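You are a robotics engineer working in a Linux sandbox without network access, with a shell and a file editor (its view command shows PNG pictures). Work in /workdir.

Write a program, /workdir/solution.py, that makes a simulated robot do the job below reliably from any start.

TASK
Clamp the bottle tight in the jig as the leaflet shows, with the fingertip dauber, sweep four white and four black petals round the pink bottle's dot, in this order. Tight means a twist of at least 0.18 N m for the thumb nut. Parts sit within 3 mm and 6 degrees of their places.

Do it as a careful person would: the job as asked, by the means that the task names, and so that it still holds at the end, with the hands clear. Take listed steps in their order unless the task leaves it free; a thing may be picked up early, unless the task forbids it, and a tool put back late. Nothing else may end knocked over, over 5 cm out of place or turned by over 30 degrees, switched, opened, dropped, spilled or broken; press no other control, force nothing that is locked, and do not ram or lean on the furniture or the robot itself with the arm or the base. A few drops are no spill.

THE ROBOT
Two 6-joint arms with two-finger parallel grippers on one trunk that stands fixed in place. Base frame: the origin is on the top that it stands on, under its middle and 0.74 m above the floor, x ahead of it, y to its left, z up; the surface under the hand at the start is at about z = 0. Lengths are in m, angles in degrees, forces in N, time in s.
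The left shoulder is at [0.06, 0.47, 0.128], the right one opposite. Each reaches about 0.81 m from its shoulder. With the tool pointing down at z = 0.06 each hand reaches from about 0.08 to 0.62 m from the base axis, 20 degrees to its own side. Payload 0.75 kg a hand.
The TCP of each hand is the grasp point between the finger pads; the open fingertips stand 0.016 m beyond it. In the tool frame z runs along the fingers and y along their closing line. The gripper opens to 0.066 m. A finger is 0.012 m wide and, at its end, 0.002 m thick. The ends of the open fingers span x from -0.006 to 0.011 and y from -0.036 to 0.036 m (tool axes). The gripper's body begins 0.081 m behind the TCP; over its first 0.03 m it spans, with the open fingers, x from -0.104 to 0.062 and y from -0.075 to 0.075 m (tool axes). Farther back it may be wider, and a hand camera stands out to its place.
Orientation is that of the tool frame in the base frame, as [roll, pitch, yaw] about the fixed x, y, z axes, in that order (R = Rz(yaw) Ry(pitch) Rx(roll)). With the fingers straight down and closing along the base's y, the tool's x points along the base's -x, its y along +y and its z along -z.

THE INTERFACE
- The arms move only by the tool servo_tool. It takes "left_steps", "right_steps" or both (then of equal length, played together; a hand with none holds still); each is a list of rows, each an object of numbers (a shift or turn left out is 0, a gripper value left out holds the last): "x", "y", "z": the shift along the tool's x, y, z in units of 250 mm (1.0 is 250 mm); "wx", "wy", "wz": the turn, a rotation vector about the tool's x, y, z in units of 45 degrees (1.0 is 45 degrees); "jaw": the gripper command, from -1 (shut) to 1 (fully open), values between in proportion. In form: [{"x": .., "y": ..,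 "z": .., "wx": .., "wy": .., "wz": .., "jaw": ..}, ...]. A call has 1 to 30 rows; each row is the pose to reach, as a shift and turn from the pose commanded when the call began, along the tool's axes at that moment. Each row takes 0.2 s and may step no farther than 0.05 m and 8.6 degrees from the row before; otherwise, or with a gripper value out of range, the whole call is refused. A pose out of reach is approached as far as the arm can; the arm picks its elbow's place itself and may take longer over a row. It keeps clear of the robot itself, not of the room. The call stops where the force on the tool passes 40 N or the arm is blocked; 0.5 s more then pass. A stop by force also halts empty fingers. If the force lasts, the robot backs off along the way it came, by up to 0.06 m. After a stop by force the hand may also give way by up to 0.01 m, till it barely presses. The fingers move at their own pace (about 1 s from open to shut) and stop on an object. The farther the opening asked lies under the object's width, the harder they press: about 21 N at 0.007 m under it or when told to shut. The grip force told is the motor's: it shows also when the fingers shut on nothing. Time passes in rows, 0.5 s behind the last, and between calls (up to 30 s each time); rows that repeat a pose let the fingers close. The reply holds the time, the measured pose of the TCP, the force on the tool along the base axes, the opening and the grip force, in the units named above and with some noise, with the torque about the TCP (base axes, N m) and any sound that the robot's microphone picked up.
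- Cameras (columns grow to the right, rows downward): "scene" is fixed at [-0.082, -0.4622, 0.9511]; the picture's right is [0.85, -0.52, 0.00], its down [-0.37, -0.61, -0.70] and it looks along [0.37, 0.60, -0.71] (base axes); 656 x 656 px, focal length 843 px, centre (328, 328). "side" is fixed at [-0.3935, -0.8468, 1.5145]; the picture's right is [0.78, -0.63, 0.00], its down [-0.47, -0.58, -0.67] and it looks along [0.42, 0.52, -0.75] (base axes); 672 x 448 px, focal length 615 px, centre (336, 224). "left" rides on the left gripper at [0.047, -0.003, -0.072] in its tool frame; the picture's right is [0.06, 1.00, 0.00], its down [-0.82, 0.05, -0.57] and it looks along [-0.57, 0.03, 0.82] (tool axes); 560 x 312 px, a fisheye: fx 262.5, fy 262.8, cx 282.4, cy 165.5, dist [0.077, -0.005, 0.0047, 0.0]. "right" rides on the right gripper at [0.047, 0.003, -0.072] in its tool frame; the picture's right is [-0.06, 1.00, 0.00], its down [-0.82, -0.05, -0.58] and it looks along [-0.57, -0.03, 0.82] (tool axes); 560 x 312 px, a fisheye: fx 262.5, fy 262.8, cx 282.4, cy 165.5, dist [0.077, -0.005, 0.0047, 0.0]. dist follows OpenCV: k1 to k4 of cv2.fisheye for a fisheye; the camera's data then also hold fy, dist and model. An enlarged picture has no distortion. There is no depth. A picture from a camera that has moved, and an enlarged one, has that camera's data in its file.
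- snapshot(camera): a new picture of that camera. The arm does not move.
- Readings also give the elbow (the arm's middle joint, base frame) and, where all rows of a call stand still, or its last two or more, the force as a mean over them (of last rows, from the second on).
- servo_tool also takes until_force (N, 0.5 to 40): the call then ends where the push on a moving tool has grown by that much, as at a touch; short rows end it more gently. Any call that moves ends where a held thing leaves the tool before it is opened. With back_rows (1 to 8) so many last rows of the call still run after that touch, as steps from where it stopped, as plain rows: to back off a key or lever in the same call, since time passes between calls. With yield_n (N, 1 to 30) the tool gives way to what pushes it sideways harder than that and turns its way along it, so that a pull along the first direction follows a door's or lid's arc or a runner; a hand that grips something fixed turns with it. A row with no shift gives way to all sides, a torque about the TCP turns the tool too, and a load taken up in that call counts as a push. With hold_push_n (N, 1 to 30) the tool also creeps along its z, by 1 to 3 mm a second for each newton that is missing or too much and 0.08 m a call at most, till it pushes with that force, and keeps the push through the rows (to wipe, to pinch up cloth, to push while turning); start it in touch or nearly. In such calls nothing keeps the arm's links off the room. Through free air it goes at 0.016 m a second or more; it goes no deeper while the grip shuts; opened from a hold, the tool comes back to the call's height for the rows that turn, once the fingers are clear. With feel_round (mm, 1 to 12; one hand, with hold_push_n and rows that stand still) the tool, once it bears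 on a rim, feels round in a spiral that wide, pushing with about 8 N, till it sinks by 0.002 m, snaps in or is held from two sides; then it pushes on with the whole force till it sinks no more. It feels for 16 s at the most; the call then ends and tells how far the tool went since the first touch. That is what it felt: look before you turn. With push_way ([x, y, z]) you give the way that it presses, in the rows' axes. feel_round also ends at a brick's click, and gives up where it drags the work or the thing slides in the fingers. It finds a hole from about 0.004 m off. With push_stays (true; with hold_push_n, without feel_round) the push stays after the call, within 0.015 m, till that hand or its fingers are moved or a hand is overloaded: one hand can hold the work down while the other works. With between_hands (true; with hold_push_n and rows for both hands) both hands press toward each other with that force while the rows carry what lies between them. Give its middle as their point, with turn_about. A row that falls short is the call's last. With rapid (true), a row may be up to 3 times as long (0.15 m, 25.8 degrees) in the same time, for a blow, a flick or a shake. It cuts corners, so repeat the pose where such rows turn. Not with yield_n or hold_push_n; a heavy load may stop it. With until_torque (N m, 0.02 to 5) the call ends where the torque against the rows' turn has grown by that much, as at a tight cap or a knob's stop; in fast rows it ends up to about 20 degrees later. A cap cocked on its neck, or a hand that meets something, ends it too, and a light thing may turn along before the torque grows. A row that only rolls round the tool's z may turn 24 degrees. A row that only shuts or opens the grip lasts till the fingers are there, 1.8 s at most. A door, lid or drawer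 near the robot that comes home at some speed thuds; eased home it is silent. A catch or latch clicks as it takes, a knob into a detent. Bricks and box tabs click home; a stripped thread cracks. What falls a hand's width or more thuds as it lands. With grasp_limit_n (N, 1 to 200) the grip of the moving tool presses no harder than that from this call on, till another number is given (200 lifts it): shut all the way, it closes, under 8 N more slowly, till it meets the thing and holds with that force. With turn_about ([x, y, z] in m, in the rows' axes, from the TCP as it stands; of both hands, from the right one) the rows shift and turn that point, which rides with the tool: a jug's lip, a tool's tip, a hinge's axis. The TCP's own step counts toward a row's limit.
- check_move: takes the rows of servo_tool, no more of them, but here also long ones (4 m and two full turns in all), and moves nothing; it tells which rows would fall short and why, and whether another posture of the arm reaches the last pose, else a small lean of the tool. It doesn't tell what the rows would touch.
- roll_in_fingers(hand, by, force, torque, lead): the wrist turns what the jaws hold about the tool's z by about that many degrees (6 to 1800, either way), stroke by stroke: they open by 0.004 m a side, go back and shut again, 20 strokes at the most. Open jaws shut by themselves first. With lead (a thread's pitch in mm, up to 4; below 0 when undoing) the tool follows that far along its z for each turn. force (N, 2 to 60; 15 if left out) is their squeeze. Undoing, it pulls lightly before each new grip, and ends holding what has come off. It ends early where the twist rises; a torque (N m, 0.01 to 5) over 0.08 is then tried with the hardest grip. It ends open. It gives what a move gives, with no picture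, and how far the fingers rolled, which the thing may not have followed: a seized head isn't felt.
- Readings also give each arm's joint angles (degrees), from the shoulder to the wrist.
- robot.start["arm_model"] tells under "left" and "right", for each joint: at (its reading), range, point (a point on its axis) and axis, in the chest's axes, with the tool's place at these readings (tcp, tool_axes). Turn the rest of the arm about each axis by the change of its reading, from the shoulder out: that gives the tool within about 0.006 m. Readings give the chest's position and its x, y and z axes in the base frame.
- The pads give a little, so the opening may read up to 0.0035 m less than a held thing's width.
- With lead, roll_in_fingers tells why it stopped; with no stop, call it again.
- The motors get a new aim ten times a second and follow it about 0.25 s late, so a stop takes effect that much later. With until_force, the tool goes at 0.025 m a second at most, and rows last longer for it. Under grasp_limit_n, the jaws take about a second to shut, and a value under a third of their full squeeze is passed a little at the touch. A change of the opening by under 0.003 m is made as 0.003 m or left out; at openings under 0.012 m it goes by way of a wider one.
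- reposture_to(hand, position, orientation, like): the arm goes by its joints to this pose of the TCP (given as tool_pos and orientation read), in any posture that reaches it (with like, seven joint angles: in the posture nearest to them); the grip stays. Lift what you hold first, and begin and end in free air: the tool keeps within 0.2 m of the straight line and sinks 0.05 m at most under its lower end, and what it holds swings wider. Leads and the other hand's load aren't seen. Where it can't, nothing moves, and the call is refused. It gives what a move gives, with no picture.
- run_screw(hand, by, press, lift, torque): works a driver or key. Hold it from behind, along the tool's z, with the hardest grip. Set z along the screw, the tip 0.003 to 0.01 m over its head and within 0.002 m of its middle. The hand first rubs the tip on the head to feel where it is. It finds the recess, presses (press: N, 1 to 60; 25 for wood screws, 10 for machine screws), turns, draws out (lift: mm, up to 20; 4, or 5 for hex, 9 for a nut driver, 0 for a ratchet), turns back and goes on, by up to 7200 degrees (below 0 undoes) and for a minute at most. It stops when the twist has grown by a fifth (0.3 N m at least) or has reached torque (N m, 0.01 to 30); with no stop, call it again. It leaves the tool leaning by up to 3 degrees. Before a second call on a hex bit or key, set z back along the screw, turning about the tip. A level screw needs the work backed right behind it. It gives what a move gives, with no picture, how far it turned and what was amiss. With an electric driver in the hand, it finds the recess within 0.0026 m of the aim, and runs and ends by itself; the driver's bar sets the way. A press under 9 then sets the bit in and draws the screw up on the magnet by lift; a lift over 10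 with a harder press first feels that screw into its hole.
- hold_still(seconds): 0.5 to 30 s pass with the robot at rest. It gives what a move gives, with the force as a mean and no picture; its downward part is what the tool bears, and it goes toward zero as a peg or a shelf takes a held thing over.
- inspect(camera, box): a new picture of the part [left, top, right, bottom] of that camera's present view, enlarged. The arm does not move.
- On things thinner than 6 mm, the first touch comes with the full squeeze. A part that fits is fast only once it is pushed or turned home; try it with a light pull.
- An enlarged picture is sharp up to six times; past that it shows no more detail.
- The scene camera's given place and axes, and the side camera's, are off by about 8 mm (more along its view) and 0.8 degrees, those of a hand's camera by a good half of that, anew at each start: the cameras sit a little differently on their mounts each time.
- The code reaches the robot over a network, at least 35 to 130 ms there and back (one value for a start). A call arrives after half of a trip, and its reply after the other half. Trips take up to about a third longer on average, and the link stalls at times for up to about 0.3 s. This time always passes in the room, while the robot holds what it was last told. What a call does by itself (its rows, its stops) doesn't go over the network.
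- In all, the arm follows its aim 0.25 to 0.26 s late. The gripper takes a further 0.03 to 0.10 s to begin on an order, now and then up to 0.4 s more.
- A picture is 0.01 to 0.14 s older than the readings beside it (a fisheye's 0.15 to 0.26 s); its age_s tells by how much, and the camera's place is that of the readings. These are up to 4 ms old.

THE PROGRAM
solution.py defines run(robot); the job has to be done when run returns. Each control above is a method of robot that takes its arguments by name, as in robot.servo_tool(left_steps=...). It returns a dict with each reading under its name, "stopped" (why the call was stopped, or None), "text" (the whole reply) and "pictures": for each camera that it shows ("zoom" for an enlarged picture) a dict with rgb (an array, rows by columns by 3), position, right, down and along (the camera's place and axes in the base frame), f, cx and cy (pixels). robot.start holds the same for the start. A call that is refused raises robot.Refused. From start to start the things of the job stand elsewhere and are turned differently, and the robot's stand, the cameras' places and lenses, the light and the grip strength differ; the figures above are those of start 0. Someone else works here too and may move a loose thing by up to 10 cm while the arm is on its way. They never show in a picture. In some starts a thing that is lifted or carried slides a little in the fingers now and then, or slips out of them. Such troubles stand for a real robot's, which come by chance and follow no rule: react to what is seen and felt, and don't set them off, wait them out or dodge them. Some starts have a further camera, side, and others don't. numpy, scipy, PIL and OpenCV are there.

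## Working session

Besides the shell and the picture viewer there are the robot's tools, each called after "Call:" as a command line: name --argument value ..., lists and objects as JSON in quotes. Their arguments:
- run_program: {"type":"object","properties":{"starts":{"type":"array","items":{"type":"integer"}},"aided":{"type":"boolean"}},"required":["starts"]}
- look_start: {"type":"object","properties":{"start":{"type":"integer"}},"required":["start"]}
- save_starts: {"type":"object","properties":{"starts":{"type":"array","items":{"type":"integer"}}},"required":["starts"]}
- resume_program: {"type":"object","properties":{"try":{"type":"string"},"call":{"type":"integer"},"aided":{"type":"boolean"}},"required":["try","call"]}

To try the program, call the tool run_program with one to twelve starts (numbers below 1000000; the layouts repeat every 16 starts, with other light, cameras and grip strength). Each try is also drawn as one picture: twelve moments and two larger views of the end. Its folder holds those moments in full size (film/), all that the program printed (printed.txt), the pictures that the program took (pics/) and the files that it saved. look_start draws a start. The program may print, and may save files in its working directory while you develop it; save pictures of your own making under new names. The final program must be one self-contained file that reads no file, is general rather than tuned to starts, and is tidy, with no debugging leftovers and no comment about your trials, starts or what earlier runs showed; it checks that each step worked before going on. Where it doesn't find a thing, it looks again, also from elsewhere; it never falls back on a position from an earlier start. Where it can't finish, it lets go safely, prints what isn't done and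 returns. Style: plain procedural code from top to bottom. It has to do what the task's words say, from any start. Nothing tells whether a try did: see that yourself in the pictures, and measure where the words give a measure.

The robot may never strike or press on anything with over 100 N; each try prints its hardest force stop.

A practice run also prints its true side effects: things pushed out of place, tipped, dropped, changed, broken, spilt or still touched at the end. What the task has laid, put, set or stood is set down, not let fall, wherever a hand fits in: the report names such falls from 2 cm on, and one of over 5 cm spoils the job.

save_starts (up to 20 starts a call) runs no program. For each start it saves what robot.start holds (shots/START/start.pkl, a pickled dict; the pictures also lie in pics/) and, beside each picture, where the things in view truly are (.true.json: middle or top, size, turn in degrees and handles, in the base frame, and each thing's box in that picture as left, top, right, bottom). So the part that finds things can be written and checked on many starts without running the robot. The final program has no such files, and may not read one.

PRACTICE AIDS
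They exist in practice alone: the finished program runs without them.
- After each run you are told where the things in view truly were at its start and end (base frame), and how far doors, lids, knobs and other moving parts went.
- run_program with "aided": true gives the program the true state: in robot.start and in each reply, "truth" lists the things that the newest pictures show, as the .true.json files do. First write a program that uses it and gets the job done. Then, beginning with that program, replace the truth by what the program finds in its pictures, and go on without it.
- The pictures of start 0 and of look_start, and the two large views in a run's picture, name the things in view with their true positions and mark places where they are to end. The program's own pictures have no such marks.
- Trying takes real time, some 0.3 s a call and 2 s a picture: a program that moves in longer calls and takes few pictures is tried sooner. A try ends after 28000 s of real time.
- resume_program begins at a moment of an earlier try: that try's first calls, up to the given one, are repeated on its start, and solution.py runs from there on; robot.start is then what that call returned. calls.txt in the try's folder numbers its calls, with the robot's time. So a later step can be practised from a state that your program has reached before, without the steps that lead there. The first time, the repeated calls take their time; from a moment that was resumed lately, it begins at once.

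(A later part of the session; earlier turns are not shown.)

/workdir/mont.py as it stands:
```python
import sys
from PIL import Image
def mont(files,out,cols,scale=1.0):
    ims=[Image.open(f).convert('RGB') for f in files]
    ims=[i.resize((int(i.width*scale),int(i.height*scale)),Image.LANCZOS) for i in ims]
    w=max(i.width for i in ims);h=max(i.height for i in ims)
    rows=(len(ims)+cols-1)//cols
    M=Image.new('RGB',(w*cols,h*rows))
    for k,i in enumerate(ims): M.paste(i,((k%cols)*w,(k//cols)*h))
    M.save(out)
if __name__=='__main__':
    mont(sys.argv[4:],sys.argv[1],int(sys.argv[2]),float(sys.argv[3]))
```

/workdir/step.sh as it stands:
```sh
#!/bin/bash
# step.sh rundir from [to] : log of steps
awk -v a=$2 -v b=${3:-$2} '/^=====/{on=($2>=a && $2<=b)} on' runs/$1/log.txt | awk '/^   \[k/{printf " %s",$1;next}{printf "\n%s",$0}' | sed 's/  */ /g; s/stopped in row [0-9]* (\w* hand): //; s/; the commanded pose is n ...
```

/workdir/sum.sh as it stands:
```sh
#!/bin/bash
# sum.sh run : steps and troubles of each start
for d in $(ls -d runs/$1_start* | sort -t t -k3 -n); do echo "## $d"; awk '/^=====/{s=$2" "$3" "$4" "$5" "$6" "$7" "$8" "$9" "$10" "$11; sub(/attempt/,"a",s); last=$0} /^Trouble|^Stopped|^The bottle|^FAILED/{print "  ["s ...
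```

```bash
cd /workdir; ./sum.sh 042 | cut -c1-170; ./step.sh 042_start3 12 14 | grep -v "^jig match\|^load match" | head -70
```

```text
## runs/042_start0
  [16 fit_part thumb nut (36, 90, 113) 10 a 0] Trouble: the thumb nut does not sit right
  [31 go_home a 0 call 1534 t 1812.7  ] The bottle is clamped and the petals are painted.
  ===== END call 1535 t 1818.4
## runs/042_start1
  [25 paint_petal black 13.2 -50 50 a 0 call 1017] Trouble: a black petal does not show on the bottle
  [26 paint_petal black 13.2 -50 50 a 1 call 1066] Trouble: a black petal does not show on the bottle
  [32 go_home a 0 call 1384 t 1791.7  ] The bottle is clamped and the petals are painted.
  ===== END call 1385 t 1797.1
## runs/042_start2
  [30 go_home a 0 call 1455 t 1660.6  ] The bottle is clamped and the petals are painted.
  ===== END call 1456 t 1666.0
## runs/042_start3
  [13 fit_part clamp bar (0, 90, 92) 31 a 0] Trouble: the clamp bar does not sit right
  [14 fit_part clamp bar (0, 90, 92) 31 a 1] Trouble: the clamp bar does not sit right
  [15 fit_part clamp bar (0, 90, 92) 31 a 2] Trouble: the clamp bar does not sit right
  [16 fit_part clamp bar (0, 90, 92) 31 a 3] Trouble: the clamp bar does not sit right
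  [18 fit_part thumb nut (-36, 90, 113) 10 a 0] Trouble: the thumb nut is not where it was
  [26 paint_petal white 16.3 -5 95 a 0 call 1288] Trouble: the dauber does not get along its petal
  [28 paint_petal white 16.3 185 85 a 0 call 1391] Trouble: the dauber does not get along its petal
  [29 paint_petal white 16.3 185 85 a 1 call 1434] Trouble: the dauber does not get along its petal
  [30 paint_petal white 16.3 185 85 a 2 call 1479] Trouble: the dauber does not get along its petal
  [31 paint_petal white 16.3 185 85 a 3 call 1529] Trouble: the dauber does not get along its petal
  [32 paint_petal white 16.3 185 85 a 4 call 1576] Trouble: the dauber has not taken the white paint
  [33 paint_petal white 16.3 185 85 a 5 call 1598] Trouble: the dauber has not taken the white paint
  [33 paint_petal white 16.3 185 85 a 5 call 1598] Stopped: the dauber has not taken the white paint. Not done: white petals, black petals, dauber back in its block.
  ===== END call 1686 t 2052.8
## runs/042_start4
  [16 fit_part thumb nut (36, 90, 113) 10 a 0] Trouble: the thumb nut does not sit right
  [31 go_home a 0 call 1635 t 1897.3  ] The bottle is clamped and the petals are painted.
  ===== END call 1636 t 1903.0
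## runs/042_start5
  [16 fit_part thumb nut (36, 90, 113) 10 a 0] Trouble: the thumb nut does not sit right
  [31 go_home a 0 call 1393 t 1716.1  ] The bottle is clamped and the petals are painted.
  ===== END call 1394 t 1721.5
## runs/042_start7
  [16 fit_part thumb nut (36, 90, 113) 10 a 0] Trouble: the thumb nut is not where it was
  [31 go_home a 0 call 1573 t 1867.9  ] The bottle is clamped and the petals are painted.
  ===== END call 1574 t 1873.7
## runs/042_start9
  [30 go_home a 0 call 1319 t 1587.2  ] The bottle is clamped and the petals are painted.
  ===== END call 1320 t 1592.3
## runs/042_start10
  [13 fit_part clamp bar (0, 90, 92) 31 a 0] Trouble: the clamp bar does not go into its place
  [14 fit_part clamp bar (0, 90, 92) 31 a 1] Trouble: the clamp bar does not go into its place
  [27 paint_petal black 13.2 -50 50 a 0 call 1414] Trouble: a black petal does not show on the bottle
  [28 paint_petal black 13.2 -50 50 a 1 call 1462] Trouble: a black petal does not show on the bottle
  [29 paint_petal black 13.2 -50 50 a 2 call 1512] Trouble: a black petal does not show on the bottle
  [30 paint_petal black 13.2 -50 50 a 3 call 1563] Trouble: a black petal does not show on the bottle
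  [31 paint_petal black 13.2 -50 50 a 4 call 1614] Trouble: a black petal does not show on the bottle
  [32 paint_petal black 13.2 -50 50 a 5 call 1665] Trouble: a black petal does not show on the bottle
  [32 paint_petal black 13.2 -50 50 a 5 call 1665] Stopped: a black petal does not show on the bottle. Not done: black petals, dauber back in its block.
  ===== END call 1899 t 2180.7
## runs/042_start12
  [30 go_home a 0 call 1259 t 1545.1  ] The bottle is clamped and the petals are painted.
  ===== END call 1260 t 1550.4
## runs/042_start13
  [30 go_home a 0 call 1384 t 1698.1  ] The bottle is clamped and the petals are painted.
  ===== END call 1385 t 1703.2
## runs/042_start14
  [11 fit_part neck rest (0, 90, 18.0) 105 a 0] Trouble: the left arm stopped in row 6 (left hand): the held thing left the tool
  [17 fit_part thumb nut (36, 90, 113) 10 a 0] Trouble: the thumb nut does not sit right
  [32 go_home a 0 call 1374 t 1750.7  ] The bottle is clamped and the petals are painted.
  ===== END call 1375 t 1756.0

===== 12 fit_bottle attempt 0 call 423 t 539.8
way with 1 vias; gaps [20. 20. 20.]
bottle match 1.00 of 222 [ 1.36 -0.1 -0.9 -0. 0.25 0.03] [k070]
bottle match 0.98 of 152 [ 0.05 -0.17 0.94 0. -0.25 0.08] [k071]
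closed 50.7
lifted 49.5
held 49.5 [-29.99 0.98]
over [-3.78 -0.51 11.11 0.06 -0.29 0.39] 49.5 [-30.28 0.88]
low 7 [-1.91 -1.17 13.95 -2.18 6.52 0.72] 47.6 [-33.71 2.51]
low 3.5 [-0.22 -1. 13.74 -0.79 6.39 0.22] 47.6 [-34. 2.38]
low 0.8 [-0.28 -0.85 7.86 0. 0.58 -0.14] 47.199999999999996 [-34.37 2.4 ]
down [-2.07 -0.93 3.37 0.2 0.73 -0.05] 47.199999999999996 [-1.6 -0.8 7.1]
pushed [-2.17 -0.92 3.36 0.2 0.73 -0.05] 47.199999999999996
way with 0 vias; gaps [20. 20.]
bottle match 0.80 of 205 [ 4.27 -0.78 0.34 0. -0. 0.67] [k081]
bottle off [ 4.27 -0.78 0.34 0. -0. 0.67] {True: 0.0035, False: 0.0}
 TRUTH [([0.274, 0.103, 0.08], 0.0, 85)]
way with 0 vias; gaps [20. 20.]
closed 40.199999999999996
slid [-2.91 -1.18 1.55 -0.08 -0.25 0.31] [ 5. -9.9 -1.7]
way with 0 vias; gaps [20. 20.]
bottle match 0.75 of 236 [ 3.24 -0.47 0.49 0. -0.03 0.62] [k082]
bottle off [ 3.24 -0.47 0.49 0. -0.03 0.62] {True: 0.0035, False: 0.0}
 TRUTH [([0.274, 0.105, 0.08], 0.0, 85)]
way with 1 vias; gaps [20. 20. 20.]
closed 42.099999999999994
slid [-5.05 -0.38 1.18 0.13 -0.27 0.23] [ 0.2 -6.7 -0.2]
way with 1 vias; gaps [20. 20. 20.]
bottle match 0.70 of 220 [ 0.95 -0.33 0.41 0. -0.01 0.44] [k083]
bottle off [ 0.95 -0.33 0.41 0. -0.01 0.44] {True: np.float64(0.005771459663385999), False: 0.0}
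 TRUTH [([0.275, 0.108, 0.08], 0.0, 85)]
===== 13 fit_part clamp bar (0, 90, 92) 31 attempt 0 call 512 t 687.2
grasp [ 16.56 411.71 175.82] 8.1 0 (1, 0, 0)
clamp bar match 1.00 of 191 [ 1.27 -0.09 -0.89 -0.03 -0.26 -0.33] [k084]
clamp bar match 0.98 of 201 [ 0.37 0.38 -0.03 -0.09 0.02 0.05] [k085]
settled [-0.53 -0.41 -0.93 0.2 -0.03 0.14]
closed 19.099999999999998 21.7
fetched 7.296398370494084 [ 0.01 -0.01 -1. ] [-5.87 0.03 23.23]
way with 1 vias; gaps [20. 20. 20.]
eased 28 [-0.94 0.15 0.33 0.58 0.03 -0.03]
seen [-0.7 0.24 0.74 0.38 -0.68 -0.08]
clamp bar match 0.94 of 194 [ 0.69 0.71 11.57 0.14 -0.41 -0.06] [k094]
SEATED clamp bar [ 0.69 0.71 11.57 0.14 -0.41 -0.06]
Trouble: the clamp bar does not sit right
 thumb nut [-118.55 158.71 0. -128.63] peak 0.71 colour 0.54 views 4
 thumb nut [-107.28 242.88 0. 131.56] peak 0.65 colour 0.55 views 4
===== 14 fit_part clamp bar (0, 90, 92) 31 attempt 1 call 586 t 774.9
clamp bar match 0.89 of 196 [-0.79 -0.82 11.95 -0.1 0.02 -0.03] [k095]
grasp [-0.79 89.18 -0.03] 8.5 180 (1, 0, 0)
clamp bar match 0.95 of 190 [-0.8 -0.37 -0.64 0.07 -0.15 -0.12] [k096]
clamp bar match 0.98 of 197 [ 0.36 0.23 0.83 0.1 -0.49 0.02] [k097]
settled [-0.63 0.44 -1.44 0.18 -0.05 -0.06]
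closed 19.099999999999998 22.2
fetched 5.890135272145218 [-0.01 0.01 -1. ] [-5.52 -0.22 23.86]
eased 36 [-0.62 0.05 0.23 0.17 -0.14 -0.17]
seen [-0.7 0.28 0.73 0.02 -0.51 -0.06]
clamp bar match 0.99 of 194 [ 0.39 0.68 11.16 0.08 -1.01 -0.13] [k107]
SEATED clamp bar [ 0.39 0.68 11.16 0.08 -1.01 -0.13]
Trouble: the clamp bar does not sit right
 thumb nut [-107.27 242.85 0. 141.57] peak 0.66 colour 0.55 views 4
 thumb nut [-118.52 158.86 0. 78.87] peak 0.64 colour 0.53 views 4
```

```bash
cd /workdir; ./step.sh 042_start3 7 11 | grep "=====\|eased\|seen\|SEATED\|pushed"; python3 mont.py /tmp/m.png 2 0.7 runs/042_start3/k07[3-9]_both.jpg runs/042_start3/k080_both.jpg runs/042_start3/k08[13]*.jpg; ls runs/042_start3/k07* runs/042_start3/k08[0-3]*
```

```text
===== 7 fit_part saddle (0, -105, 6.0) 12 attempt 0 call 81 t 154.4
eased 10 [-0.4 -0.58 19.17 -0. -0.01 0.07]
seen [-0.11 -0.63 19.27 0.22 -0.11 0.15]
eased 19 [-0.45 1.21 0.72 0.27 0.25 0.17]
seen [-0.78 0.67 0.46 0.08 0.09 -0.11]
SEATED saddle [-0.38 0.13 0.21 0.25 0.03 -0.56]
===== 8 fit_part saddle (0, -15, 6.0) 12 attempt 0 call 155 t 253.1
eased 22 [ 0.52 1.41 0.76 0.18 0.38 -0.21]
seen [ 11.3 -0.05 -10.34 -0.48 -21.92 -0.06]
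eased 15 [-1.09 0.76 -2.36 -0.66 0.71 -0.44]
seen [-1.25 0.67 -1.7 -1.32 0.74 -0.42]
SEATED saddle [0.63 0.32 0.4 0.07 0.36 0.7 ]
===== 9 fit_part end stop (0, -154, 6.0) 12 attempt 0 call 231 t 344.1
eased 14 [0.36 0.19 1.73 0.09 0.16 0.12]
seen [ 0.56 0.51 1.89 0.27 -0.08 -0.27]
SEATED end stop [ 0.24 0.06 1.27 -0.11 -0.41 0.03]
===== 10 fit_part end stop (0, 154, 6.0) 12 attempt 0 call 276 t 399.9
eased 23 [-2.05 1.2 -2.77 0.29 0.74 0.02]
seen [-1.44 0.05 0.25 -1.27 0.21 -0.14]
SEATED end stop [-0.11 0.25 0.93 0.22 -0.45 0. ]
===== 11 fit_part neck rest (0, 90, 18.0) 105 attempt 0 call 327 t 453.4
eased 70 [-0.72 0.96 -2.09 0.15 0.22 -0. ]
seen [-1.49 0.42 -0.07 -0.2 0.13 0.12]
SEATED neck rest [-1.18 0.54 0.27 0.02 0.26 0.14]
runs/042_start3/k070_part.jpg
runs/042_start3/k071_part.jpg
runs/042_start3/k072_load.jpg
runs/042_start3/k073_load.jpg
runs/042_start3/k074_both.jpg
runs/042_start3/k075_load.jpg
runs/042_start3/k076_both.jpg
runs/042_start3/k077_load.jpg
runs/042_start3/k078_both.jpg
runs/042_start3/k079_load.jpg
runs/042_start3/k080_both.jpg
runs/042_start3/k081_part.jpg
runs/042_start3/k082_part.jpg
runs/042_start3/k083_part.jpg
```

View /tmp/m.png

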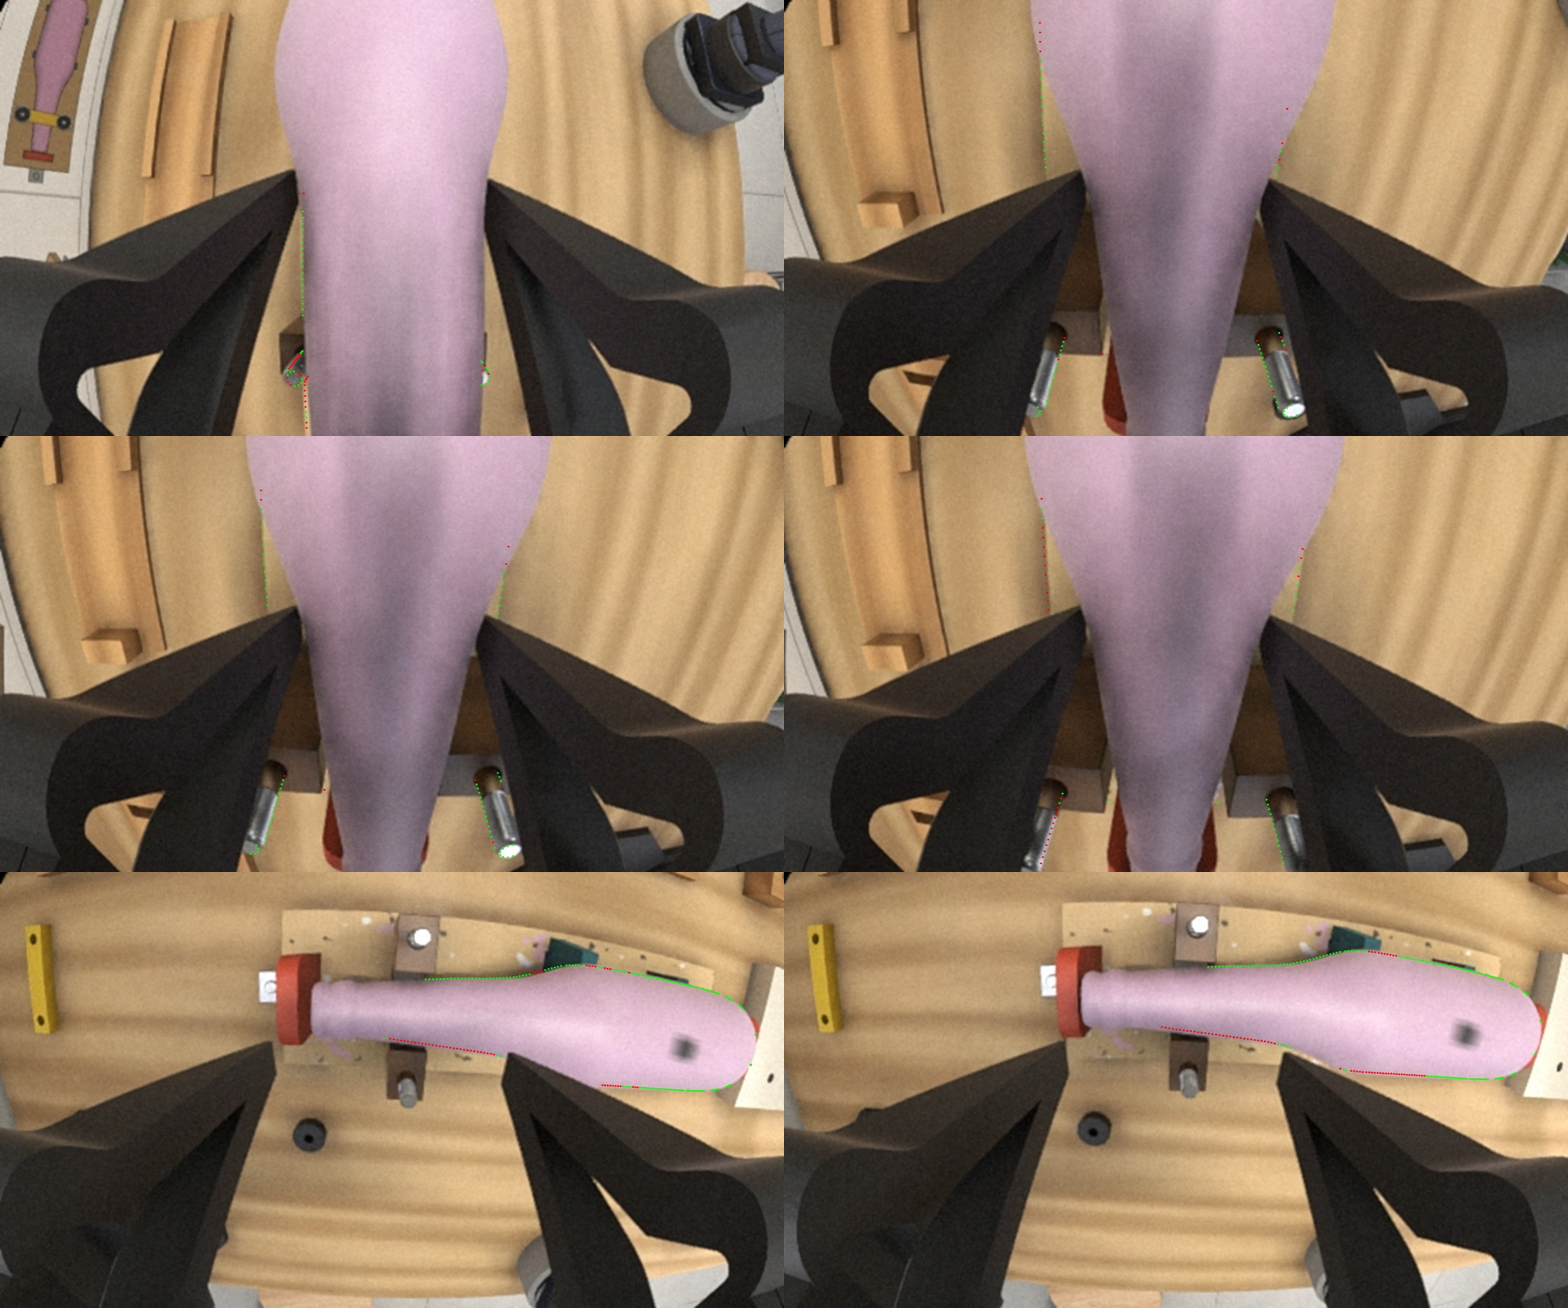

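```bash
cd /workdir; wc -l src/*; cat src/a_geom.py src/b_shapes.py
```

```text
    63 src/a_geom.py
   191 src/b_shapes.py
   269 src/c_vision.py
   197 src/d_arm.py
   144 src/e_plan.py
   115 src/f_look.py
    95 src/g_find.py
   182 src/g_survey.py
   414 src/h_handle.py
    88 src/i_nuts.py
   262 src/j_paint.py
   129 src/k_main.py
  2149 total
from functools import cache
from heapq import heappop, heappush
from itertools import product

import cv2
import numpy as np
from scipy.ndimage import grey_opening, median_filter
from scipy.optimize import least_squares
from scipy.spatial import ConvexHull
from scipy.spatial.transform import Rotation

MM = 0.001
DEG = np.pi / 180


# ---------------------------------------------------------------- poses (4 x 4 matrices)

def pose(p=(0, 0, 0), R=np.eye(3)):
    T = np.eye(4)
    T[:3, :3], T[:3, 3] = R, p
    return T


def shift(x=0.0, y=0.0, z=0.0):
    return pose((x, y, z))


def turn(axis, degrees):
    return pose(R=Rotation.from_euler(axis, degrees, degrees=True).as_matrix())


def inv(T):
    return pose(-T[:3, :3].T @ T[:3, 3], T[:3, :3].T)


def carry(T, points):
    return np.asarray(points) @ T[:3, :3].T + T[:3, 3]


def from_vector(v):
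    return pose(v[:3], Rotation.from_rotvec(v[3:]).as_matrix())


def to_vector(T):
    return np.r_[T[:3, 3], Rotation.from_matrix(T[:3, :3]).as_rotvec()]


def unit(v):
    return v / np.maximum(np.linalg.norm(v, axis=-1, keepdims=True), 1e-12)


def heading(T):
    return np.arctan2(T[1, 0], T[0, 0]) / DEG


def wrap(degrees, period=360):
    return (degrees + period / 2) % period - period / 2


def spread(mm, degrees):
    """Six standard deviations of a pose, from millimetres and degrees (one figure or three each)."""
    return np.r_[np.ones(3) * mm * MM, np.ones(3) * degrees * DEG]


# ---------------------------------------------------------------- shapes (built from millimetres)

def stroke(a, b, pitch=2.0):
    """Points along a straight edge, each with the edge's direction."""
    a, b = np.array(a, float), np.array(b, float)
    length = np.linalg.norm(b - a)
    trim = min(1.0 / length, 0.3)
    s = np.linspace(trim, 1 - trim, max(1, int(length / pitch)))[:, None]
    return np.c_[(a + s * (b - a)) * MM, np.tile((b - a) / length, (len(s), 1))]


def polygon(corners, pitch=2.0):
    return np.concatenate([stroke(a, b, pitch) for a, b in zip(corners, np.roll(corners, -1, 0))])


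def rectangle(y, width, depth, z, pitch=2.0):
    return polygon([(a * width / 2, y + b * depth / 2, z) for a, b in ((1, 1), (-1, 1), (-1, -1), (1, -1))], pitch)


def ring(x, y, z, radius, count=24):
    a = np.arange(count) * 2 * np.pi / count
    return np.c_[np.c_[x + radius * np.cos(a), y + radius * np.sin(a), z + 0 * a] * MM, -np.sin(a), np.cos(a), 0 * a]


def plate_edges(profile, thickness, smooth=()):
    """Edges of an upright plate with this (x, z) profile; smooth corners have no edge across."""
    half = thickness / 2
    faces = [polygon([(x, y, z) for x, z in profile]) for y in (half, -half)]
    return faces + [stroke((x, -half, z), (x, half, z), 1.0) for k, (x, z) in enumerate(profile) if k not in smooth]


def solid(points, grow=-0.25):
    """The points' convex hull: its face planes, moved outward by grow, and its corners."""
    hull = ConvexHull(np.array(points, float))
    planes = np.unique(np.round(hull.equations, 5), axis=0)
    return {"planes": np.c_[planes[:, :3], (planes[:, 3] - grow) * MM], "corners": hull.points[hull.vertices] * MM}


def block(xs, ys, zs, grow=-0.25):
    return solid([(x, y, z) for x in xs for y in ys for z in zs], grow)


def slab(profile, thickness):
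    return solid([(x, y, z) for x, z in profile for y in (thickness / 2, -thickness / 2)])


def turned(origin, axis, profile, grow=-0.4):
    """The convex solid of a (length, radius) profile turned round an axis."""
    u = np.array([0, 1.0, 0])
    v = np.cross(axis, u)
    return solid([np.array(origin) + s * np.array(axis) + r * (u * np.cos(a) + v * np.sin(a))
                  for s, r in profile for a in np.arange(12) * np.pi / 6], grow)


def lathe(origin, axis, profile, pitch=2.0):
    """Samples of a (length, radius) profile, from which a round part's contour is worked out."""
    lengths, radii = np.array(profile, float).T
    s = np.arange(lengths[0] + 0.5, lengths[-1], pitch)
    slope = np.interp(s + 0.5, lengths, radii) - np.interp(s - 0.5, lengths, radii)
    return np.array(origin) * MM, np.array(axis, float), s * MM, np.interp(s, lengths, radii) * MM, slope


def shape(edges, solids, lathes=(), tint=None):
    return {"edges": np.concatenate([np.zeros((0, 6))] + list(edges)), "solids": solids, "lathes": lathes, "tint": tint}


def skin(solids, pitch):
    """Points spread over the surface of solids, about pitch millimetres apart."""
    points = []
    for body in solids:
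        for a, b, c in body["corners"][ConvexHull(body["corners"]).simplices]:
            count = int(max(np.linalg.norm(side) for side in (a - b, b - c, c - a)) / (pitch * MM)) + 2
            u, v = np.triu_indices(count)
            points.append(a + np.outer(u, b - a) / (count - 1) + np.outer(count - 1 - v, c - a) / (count - 1))
    points = np.concatenate([body["corners"] for body in solids] + points)
    return points[np.unique(np.round(points / (0.8 * pitch * MM)), axis=0, return_index=True)[1]]


# ---------------------------------------------------------------- the things of the job

PLATE, SLOT_FLOOR, STUD_TOP = 18.0, 6.0, 123.0     # heights in the jig, whose y runs toward the bottle's neck
RACK_FLOOR = 4.0                                   # the height at which parts stand in their rack
# A tint is a set of weights for the logarithms of red, green and blue, and the least sum that counts.
TEAL, RED = ((-1, 0.5, 0.5), 0.08), ((1, -1, 0), 0.42)
YELLOW, PINK = ((0.3, 0.7, -1), 0.58), ((0.3, -1, 0.7), 0.0)
STUDS = ((36, 90), (-36, 90))
SLOTS = ((-105, 81), (-15, 81), (-154, 51), (154, 51))
BOTTLE_PROFILE = ((-145, 22), (-142, 28), (-137, 31.3), (-130, 33.4), (-120, 35.1), (-100, 35.8), (-15, 35.8),
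                  (-5, 35.4), (5, 33.6), (15, 30.1), (25, 26.3), (35, 23.3), (45, 21.5), (70, 19.3), (100, 16.4),
                  (117, 13.8), (145, 13.3))


def jig_shape():
    edges = [rectangle(0, 110, 350, PLATE, 4), rectangle(0, 110, 350, 0, 8)]
    edges += [rectangle(y, length, 13, PLATE) for y, length in SLOTS] + [ring(x, y, STUD_TOP, 3, 12) for x, y in STUDS]
    studs = [turned((x, y, 0), (0, 0, 1), ((PLATE, 4), (STUD_TOP - 1, 4))) for x, y in STUDS]
    return shape(edges, [block((-55, 55), (-175, 175), (0, PLATE))] + studs,
                 [lathe((x, y, 0), (0, 0, 1), ((PLATE + 4, 4), (STUD_TOP - 2, 4))) for x, y in STUDS])


def saddle_shape():
    profile = [(-40, 0), (40, 0), (40, 45.5), (30, 45.5), (0, 15.5), (-30, 45.5), (-40, 45.5)]
    halves = [slab([(-side, 0), (40 * side, 0), (40 * side, 45.5), (30 * side, 45.5), (-side, 14.5)], 12)
              for side in (1, -1)]
    return shape(plate_edges(profile, 11.8), halves, tint=TEAL)


def stop_shape():
    arc = [(14 + 11 * np.cos(a), 67 + 11 * np.sin(a)) for a in np.linspace(0, np.pi / 2, 4)]
    profile = [(-25, 0), (25, 0)] + arc + [(-x, z) for x, z in arc[::-1]]
    corners = [lathe((x, 0, 67), (0, 1, 0), ((-5.5, 11), (5.5, 11)), 0.7) for x in (14, -14)]
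    return shape(plate_edges(profile, 11.8, smooth=range(2, 10)), [slab(profile, 12)], corners, RED)


def rest_shape():
    profile = [(-48, 0), (48, 0), (48, 74), (20, 74), (20, 35.7), (-20, 35.7), (-20, 74), (-48, 74)]
    posts = [block((20 * side, 48 * side), (-10, 10), (0, 74)) for side in (1, -1)]
    return shape(plate_edges(profile, 19.8) + [ring(x, 0, 74, 4.8, 16) for x, _ in STUDS],
                 posts + [block((-22, 22), (-10, 10), (0, 35.7))])


def bar_shape():
    profile = [(-48, 0), (48, 0), (48, 14), (-48, 14)]
    return shape(plate_edges(profile, 19.8) + [ring(x, 0, 14, 4.8, 16) for x, _ in STUDS], [slab(profile, 20)],
                 tint=YELLOW)


def nut_shape():
    return shape([ring(0, 0, 17, 13.3, 36), ring(0, 0, 17, 4.2, 16), ring(0, 0, 5.5, 13.7, 36)],
                 [turned((0, 0, 0), (0, 0, 1), ((0, 7), (5.5, 13.7), (16, 13.7), (17, 13.3)))],
                 [lathe((0, 0, 0), (0, 0, 1), ((5.5, 13.7), (16, 13.7)), 1.0)])


def bottle_shape():
    """The bottle lies with its middle at the origin and its neck toward -x."""
    pieces = [turned((0, 0, 0), (-1, 0, 0), BOTTLE_PROFILE[a:b], -0.8) for a, b in ((0, 10), (9, 12), (11, 17))]
    ends = [ring(0, 0, -s, r, 24)[:, [2, 0, 1, 5, 3, 4]] for s, r in ((-145, 22), (144, 12))]
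    return shape(ends, pieces, [lathe((0, 0, 0), (-1, 0, 0), BOTTLE_PROFILE[:-1])], PINK)


def rack_shape():
    slots = ((-75, 83), (-25, 53), (25, 83), (75, 53))
    return shape([rectangle(0, 100, 200, 14, 3)] + [rectangle(y, length, 15, 14) for y, length in slots],
                 [block((-50, 50), (-100, 100), (0, 14))])


def dauber_shape():
    """The dauber stands on its tip."""
    foam = [(6 - 6 * np.cos(a), 6 * np.sin(a)) for a in np.linspace(0.05, np.pi / 2, 8)] + [(12, 6)]
    profiles = (foam, ((12, 8), (89, 8), (92, 6)))
    return shape([ring(0, 0, 12, 8, 36)], [turned((0, 0, 0), (0, 0, 1), profile, -0.25) for profile in profiles],
                 [lathe((0, 0, 0), (0, 0, 1), profile, 1.0) for profile in profiles])


def handle_shape():
    """What shows of the dauber above its block."""
    profile = ((32, 8), (89, 8), (92, 6))
    return shape([ring(0, 0, 92, 6.5)], [turned((0, 0, 0), (0, 0, 1), profile)], [lathe((0, 0, 0), (0, 0, 1), profile)])


def holder_shape():
    uprights = [stroke((x, y, 0), (x, y, 34)) for x in (22.5, -22.5) for y in (22.5, -22.5)]
    return shape([rectangle(0, 45, 45, 34), rectangle(0, 45, 45, 0), ring(0, 0, 34, 9.1)] + uprights,
                 [block((-22.5, 22.5), (-22.5, 22.5), (0, 34))])


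def kind(name, shape_of_part, colour, grips=(), height=0.0):
    """A sort of part.

    colour gives the ranges of its lightness, redness and yellowness, as logarithms and beside the table's wood.
    A grip is a place (x, z) on the part for the fingertips, the turn of their closing line from the
    part's y, and the width that they close on. height is that of the part's origin over the table.
    """
    return {"name": name, "shape": shape_of_part, "skin": skin(shape_of_part["solids"], 8), "colour": colour,
            "grips": grips, "height": height * MM}


ANY = (-9, 9)
WOOD, PAPER = (ANY, (-0.07, 0.25), (-0.12, 0.2)), ((-0.45, 9), (-0.26, -0.07), (-0.31, -0.13))
WHITE, BLACK = ((0.15, 9), (-0.3, -0.07), (-0.4, -0.15)), ((-9, -0.8), (-0.3, -0.08), (-0.4, -0.17))
SADDLE = kind("saddle", saddle_shape(), (ANY, (-9, -0.3), (-9, -0.13)), ((24, 25, 0, 12), (32, 33, 0, 12), (-24, 25, 0, 12)))
STOP = kind("end stop", stop_shape(), (ANY, (0.32, 9), ANY), ((4, 42, 0, 12), (4, 60, 0, 12)))
REST = kind("neck rest", rest_shape(), ((-9, -0.25), (-0.08, 0.22), (-0.24, 0.12)),
            ((0, 26, 0, 20), (34, 60, 0, 20), (34, 60, 90, 28), (34, 60, -90, 28)))
BOTTLE = kind("bottle", bottle_shape(), ((-0.4, 9), (-0.13, 0.1), (-9, -0.29)), height=40)
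BAR = kind("clamp bar", bar_shape(), (ANY, (-0.2, 0.2), (0.22, 9)), [(x, z, 0, 20) for x in (10, -10) for z in (5, 8)])
NUT = kind("thumb nut", nut_shape(), ((-9, -0.2), (-0.27, -0.07), (-0.4, -0.14)), ((1, 6, 0, 28),))
HANDLE = kind("dauber", handle_shape(), (ANY, (-9, -0.22), (-0.08, 9)), height=4)
DAUBER = kind("dauber", dauber_shape(), HANDLE["colour"], height=4)
HOLDER = kind("dauber's block", holder_shape(), WOOD)
```

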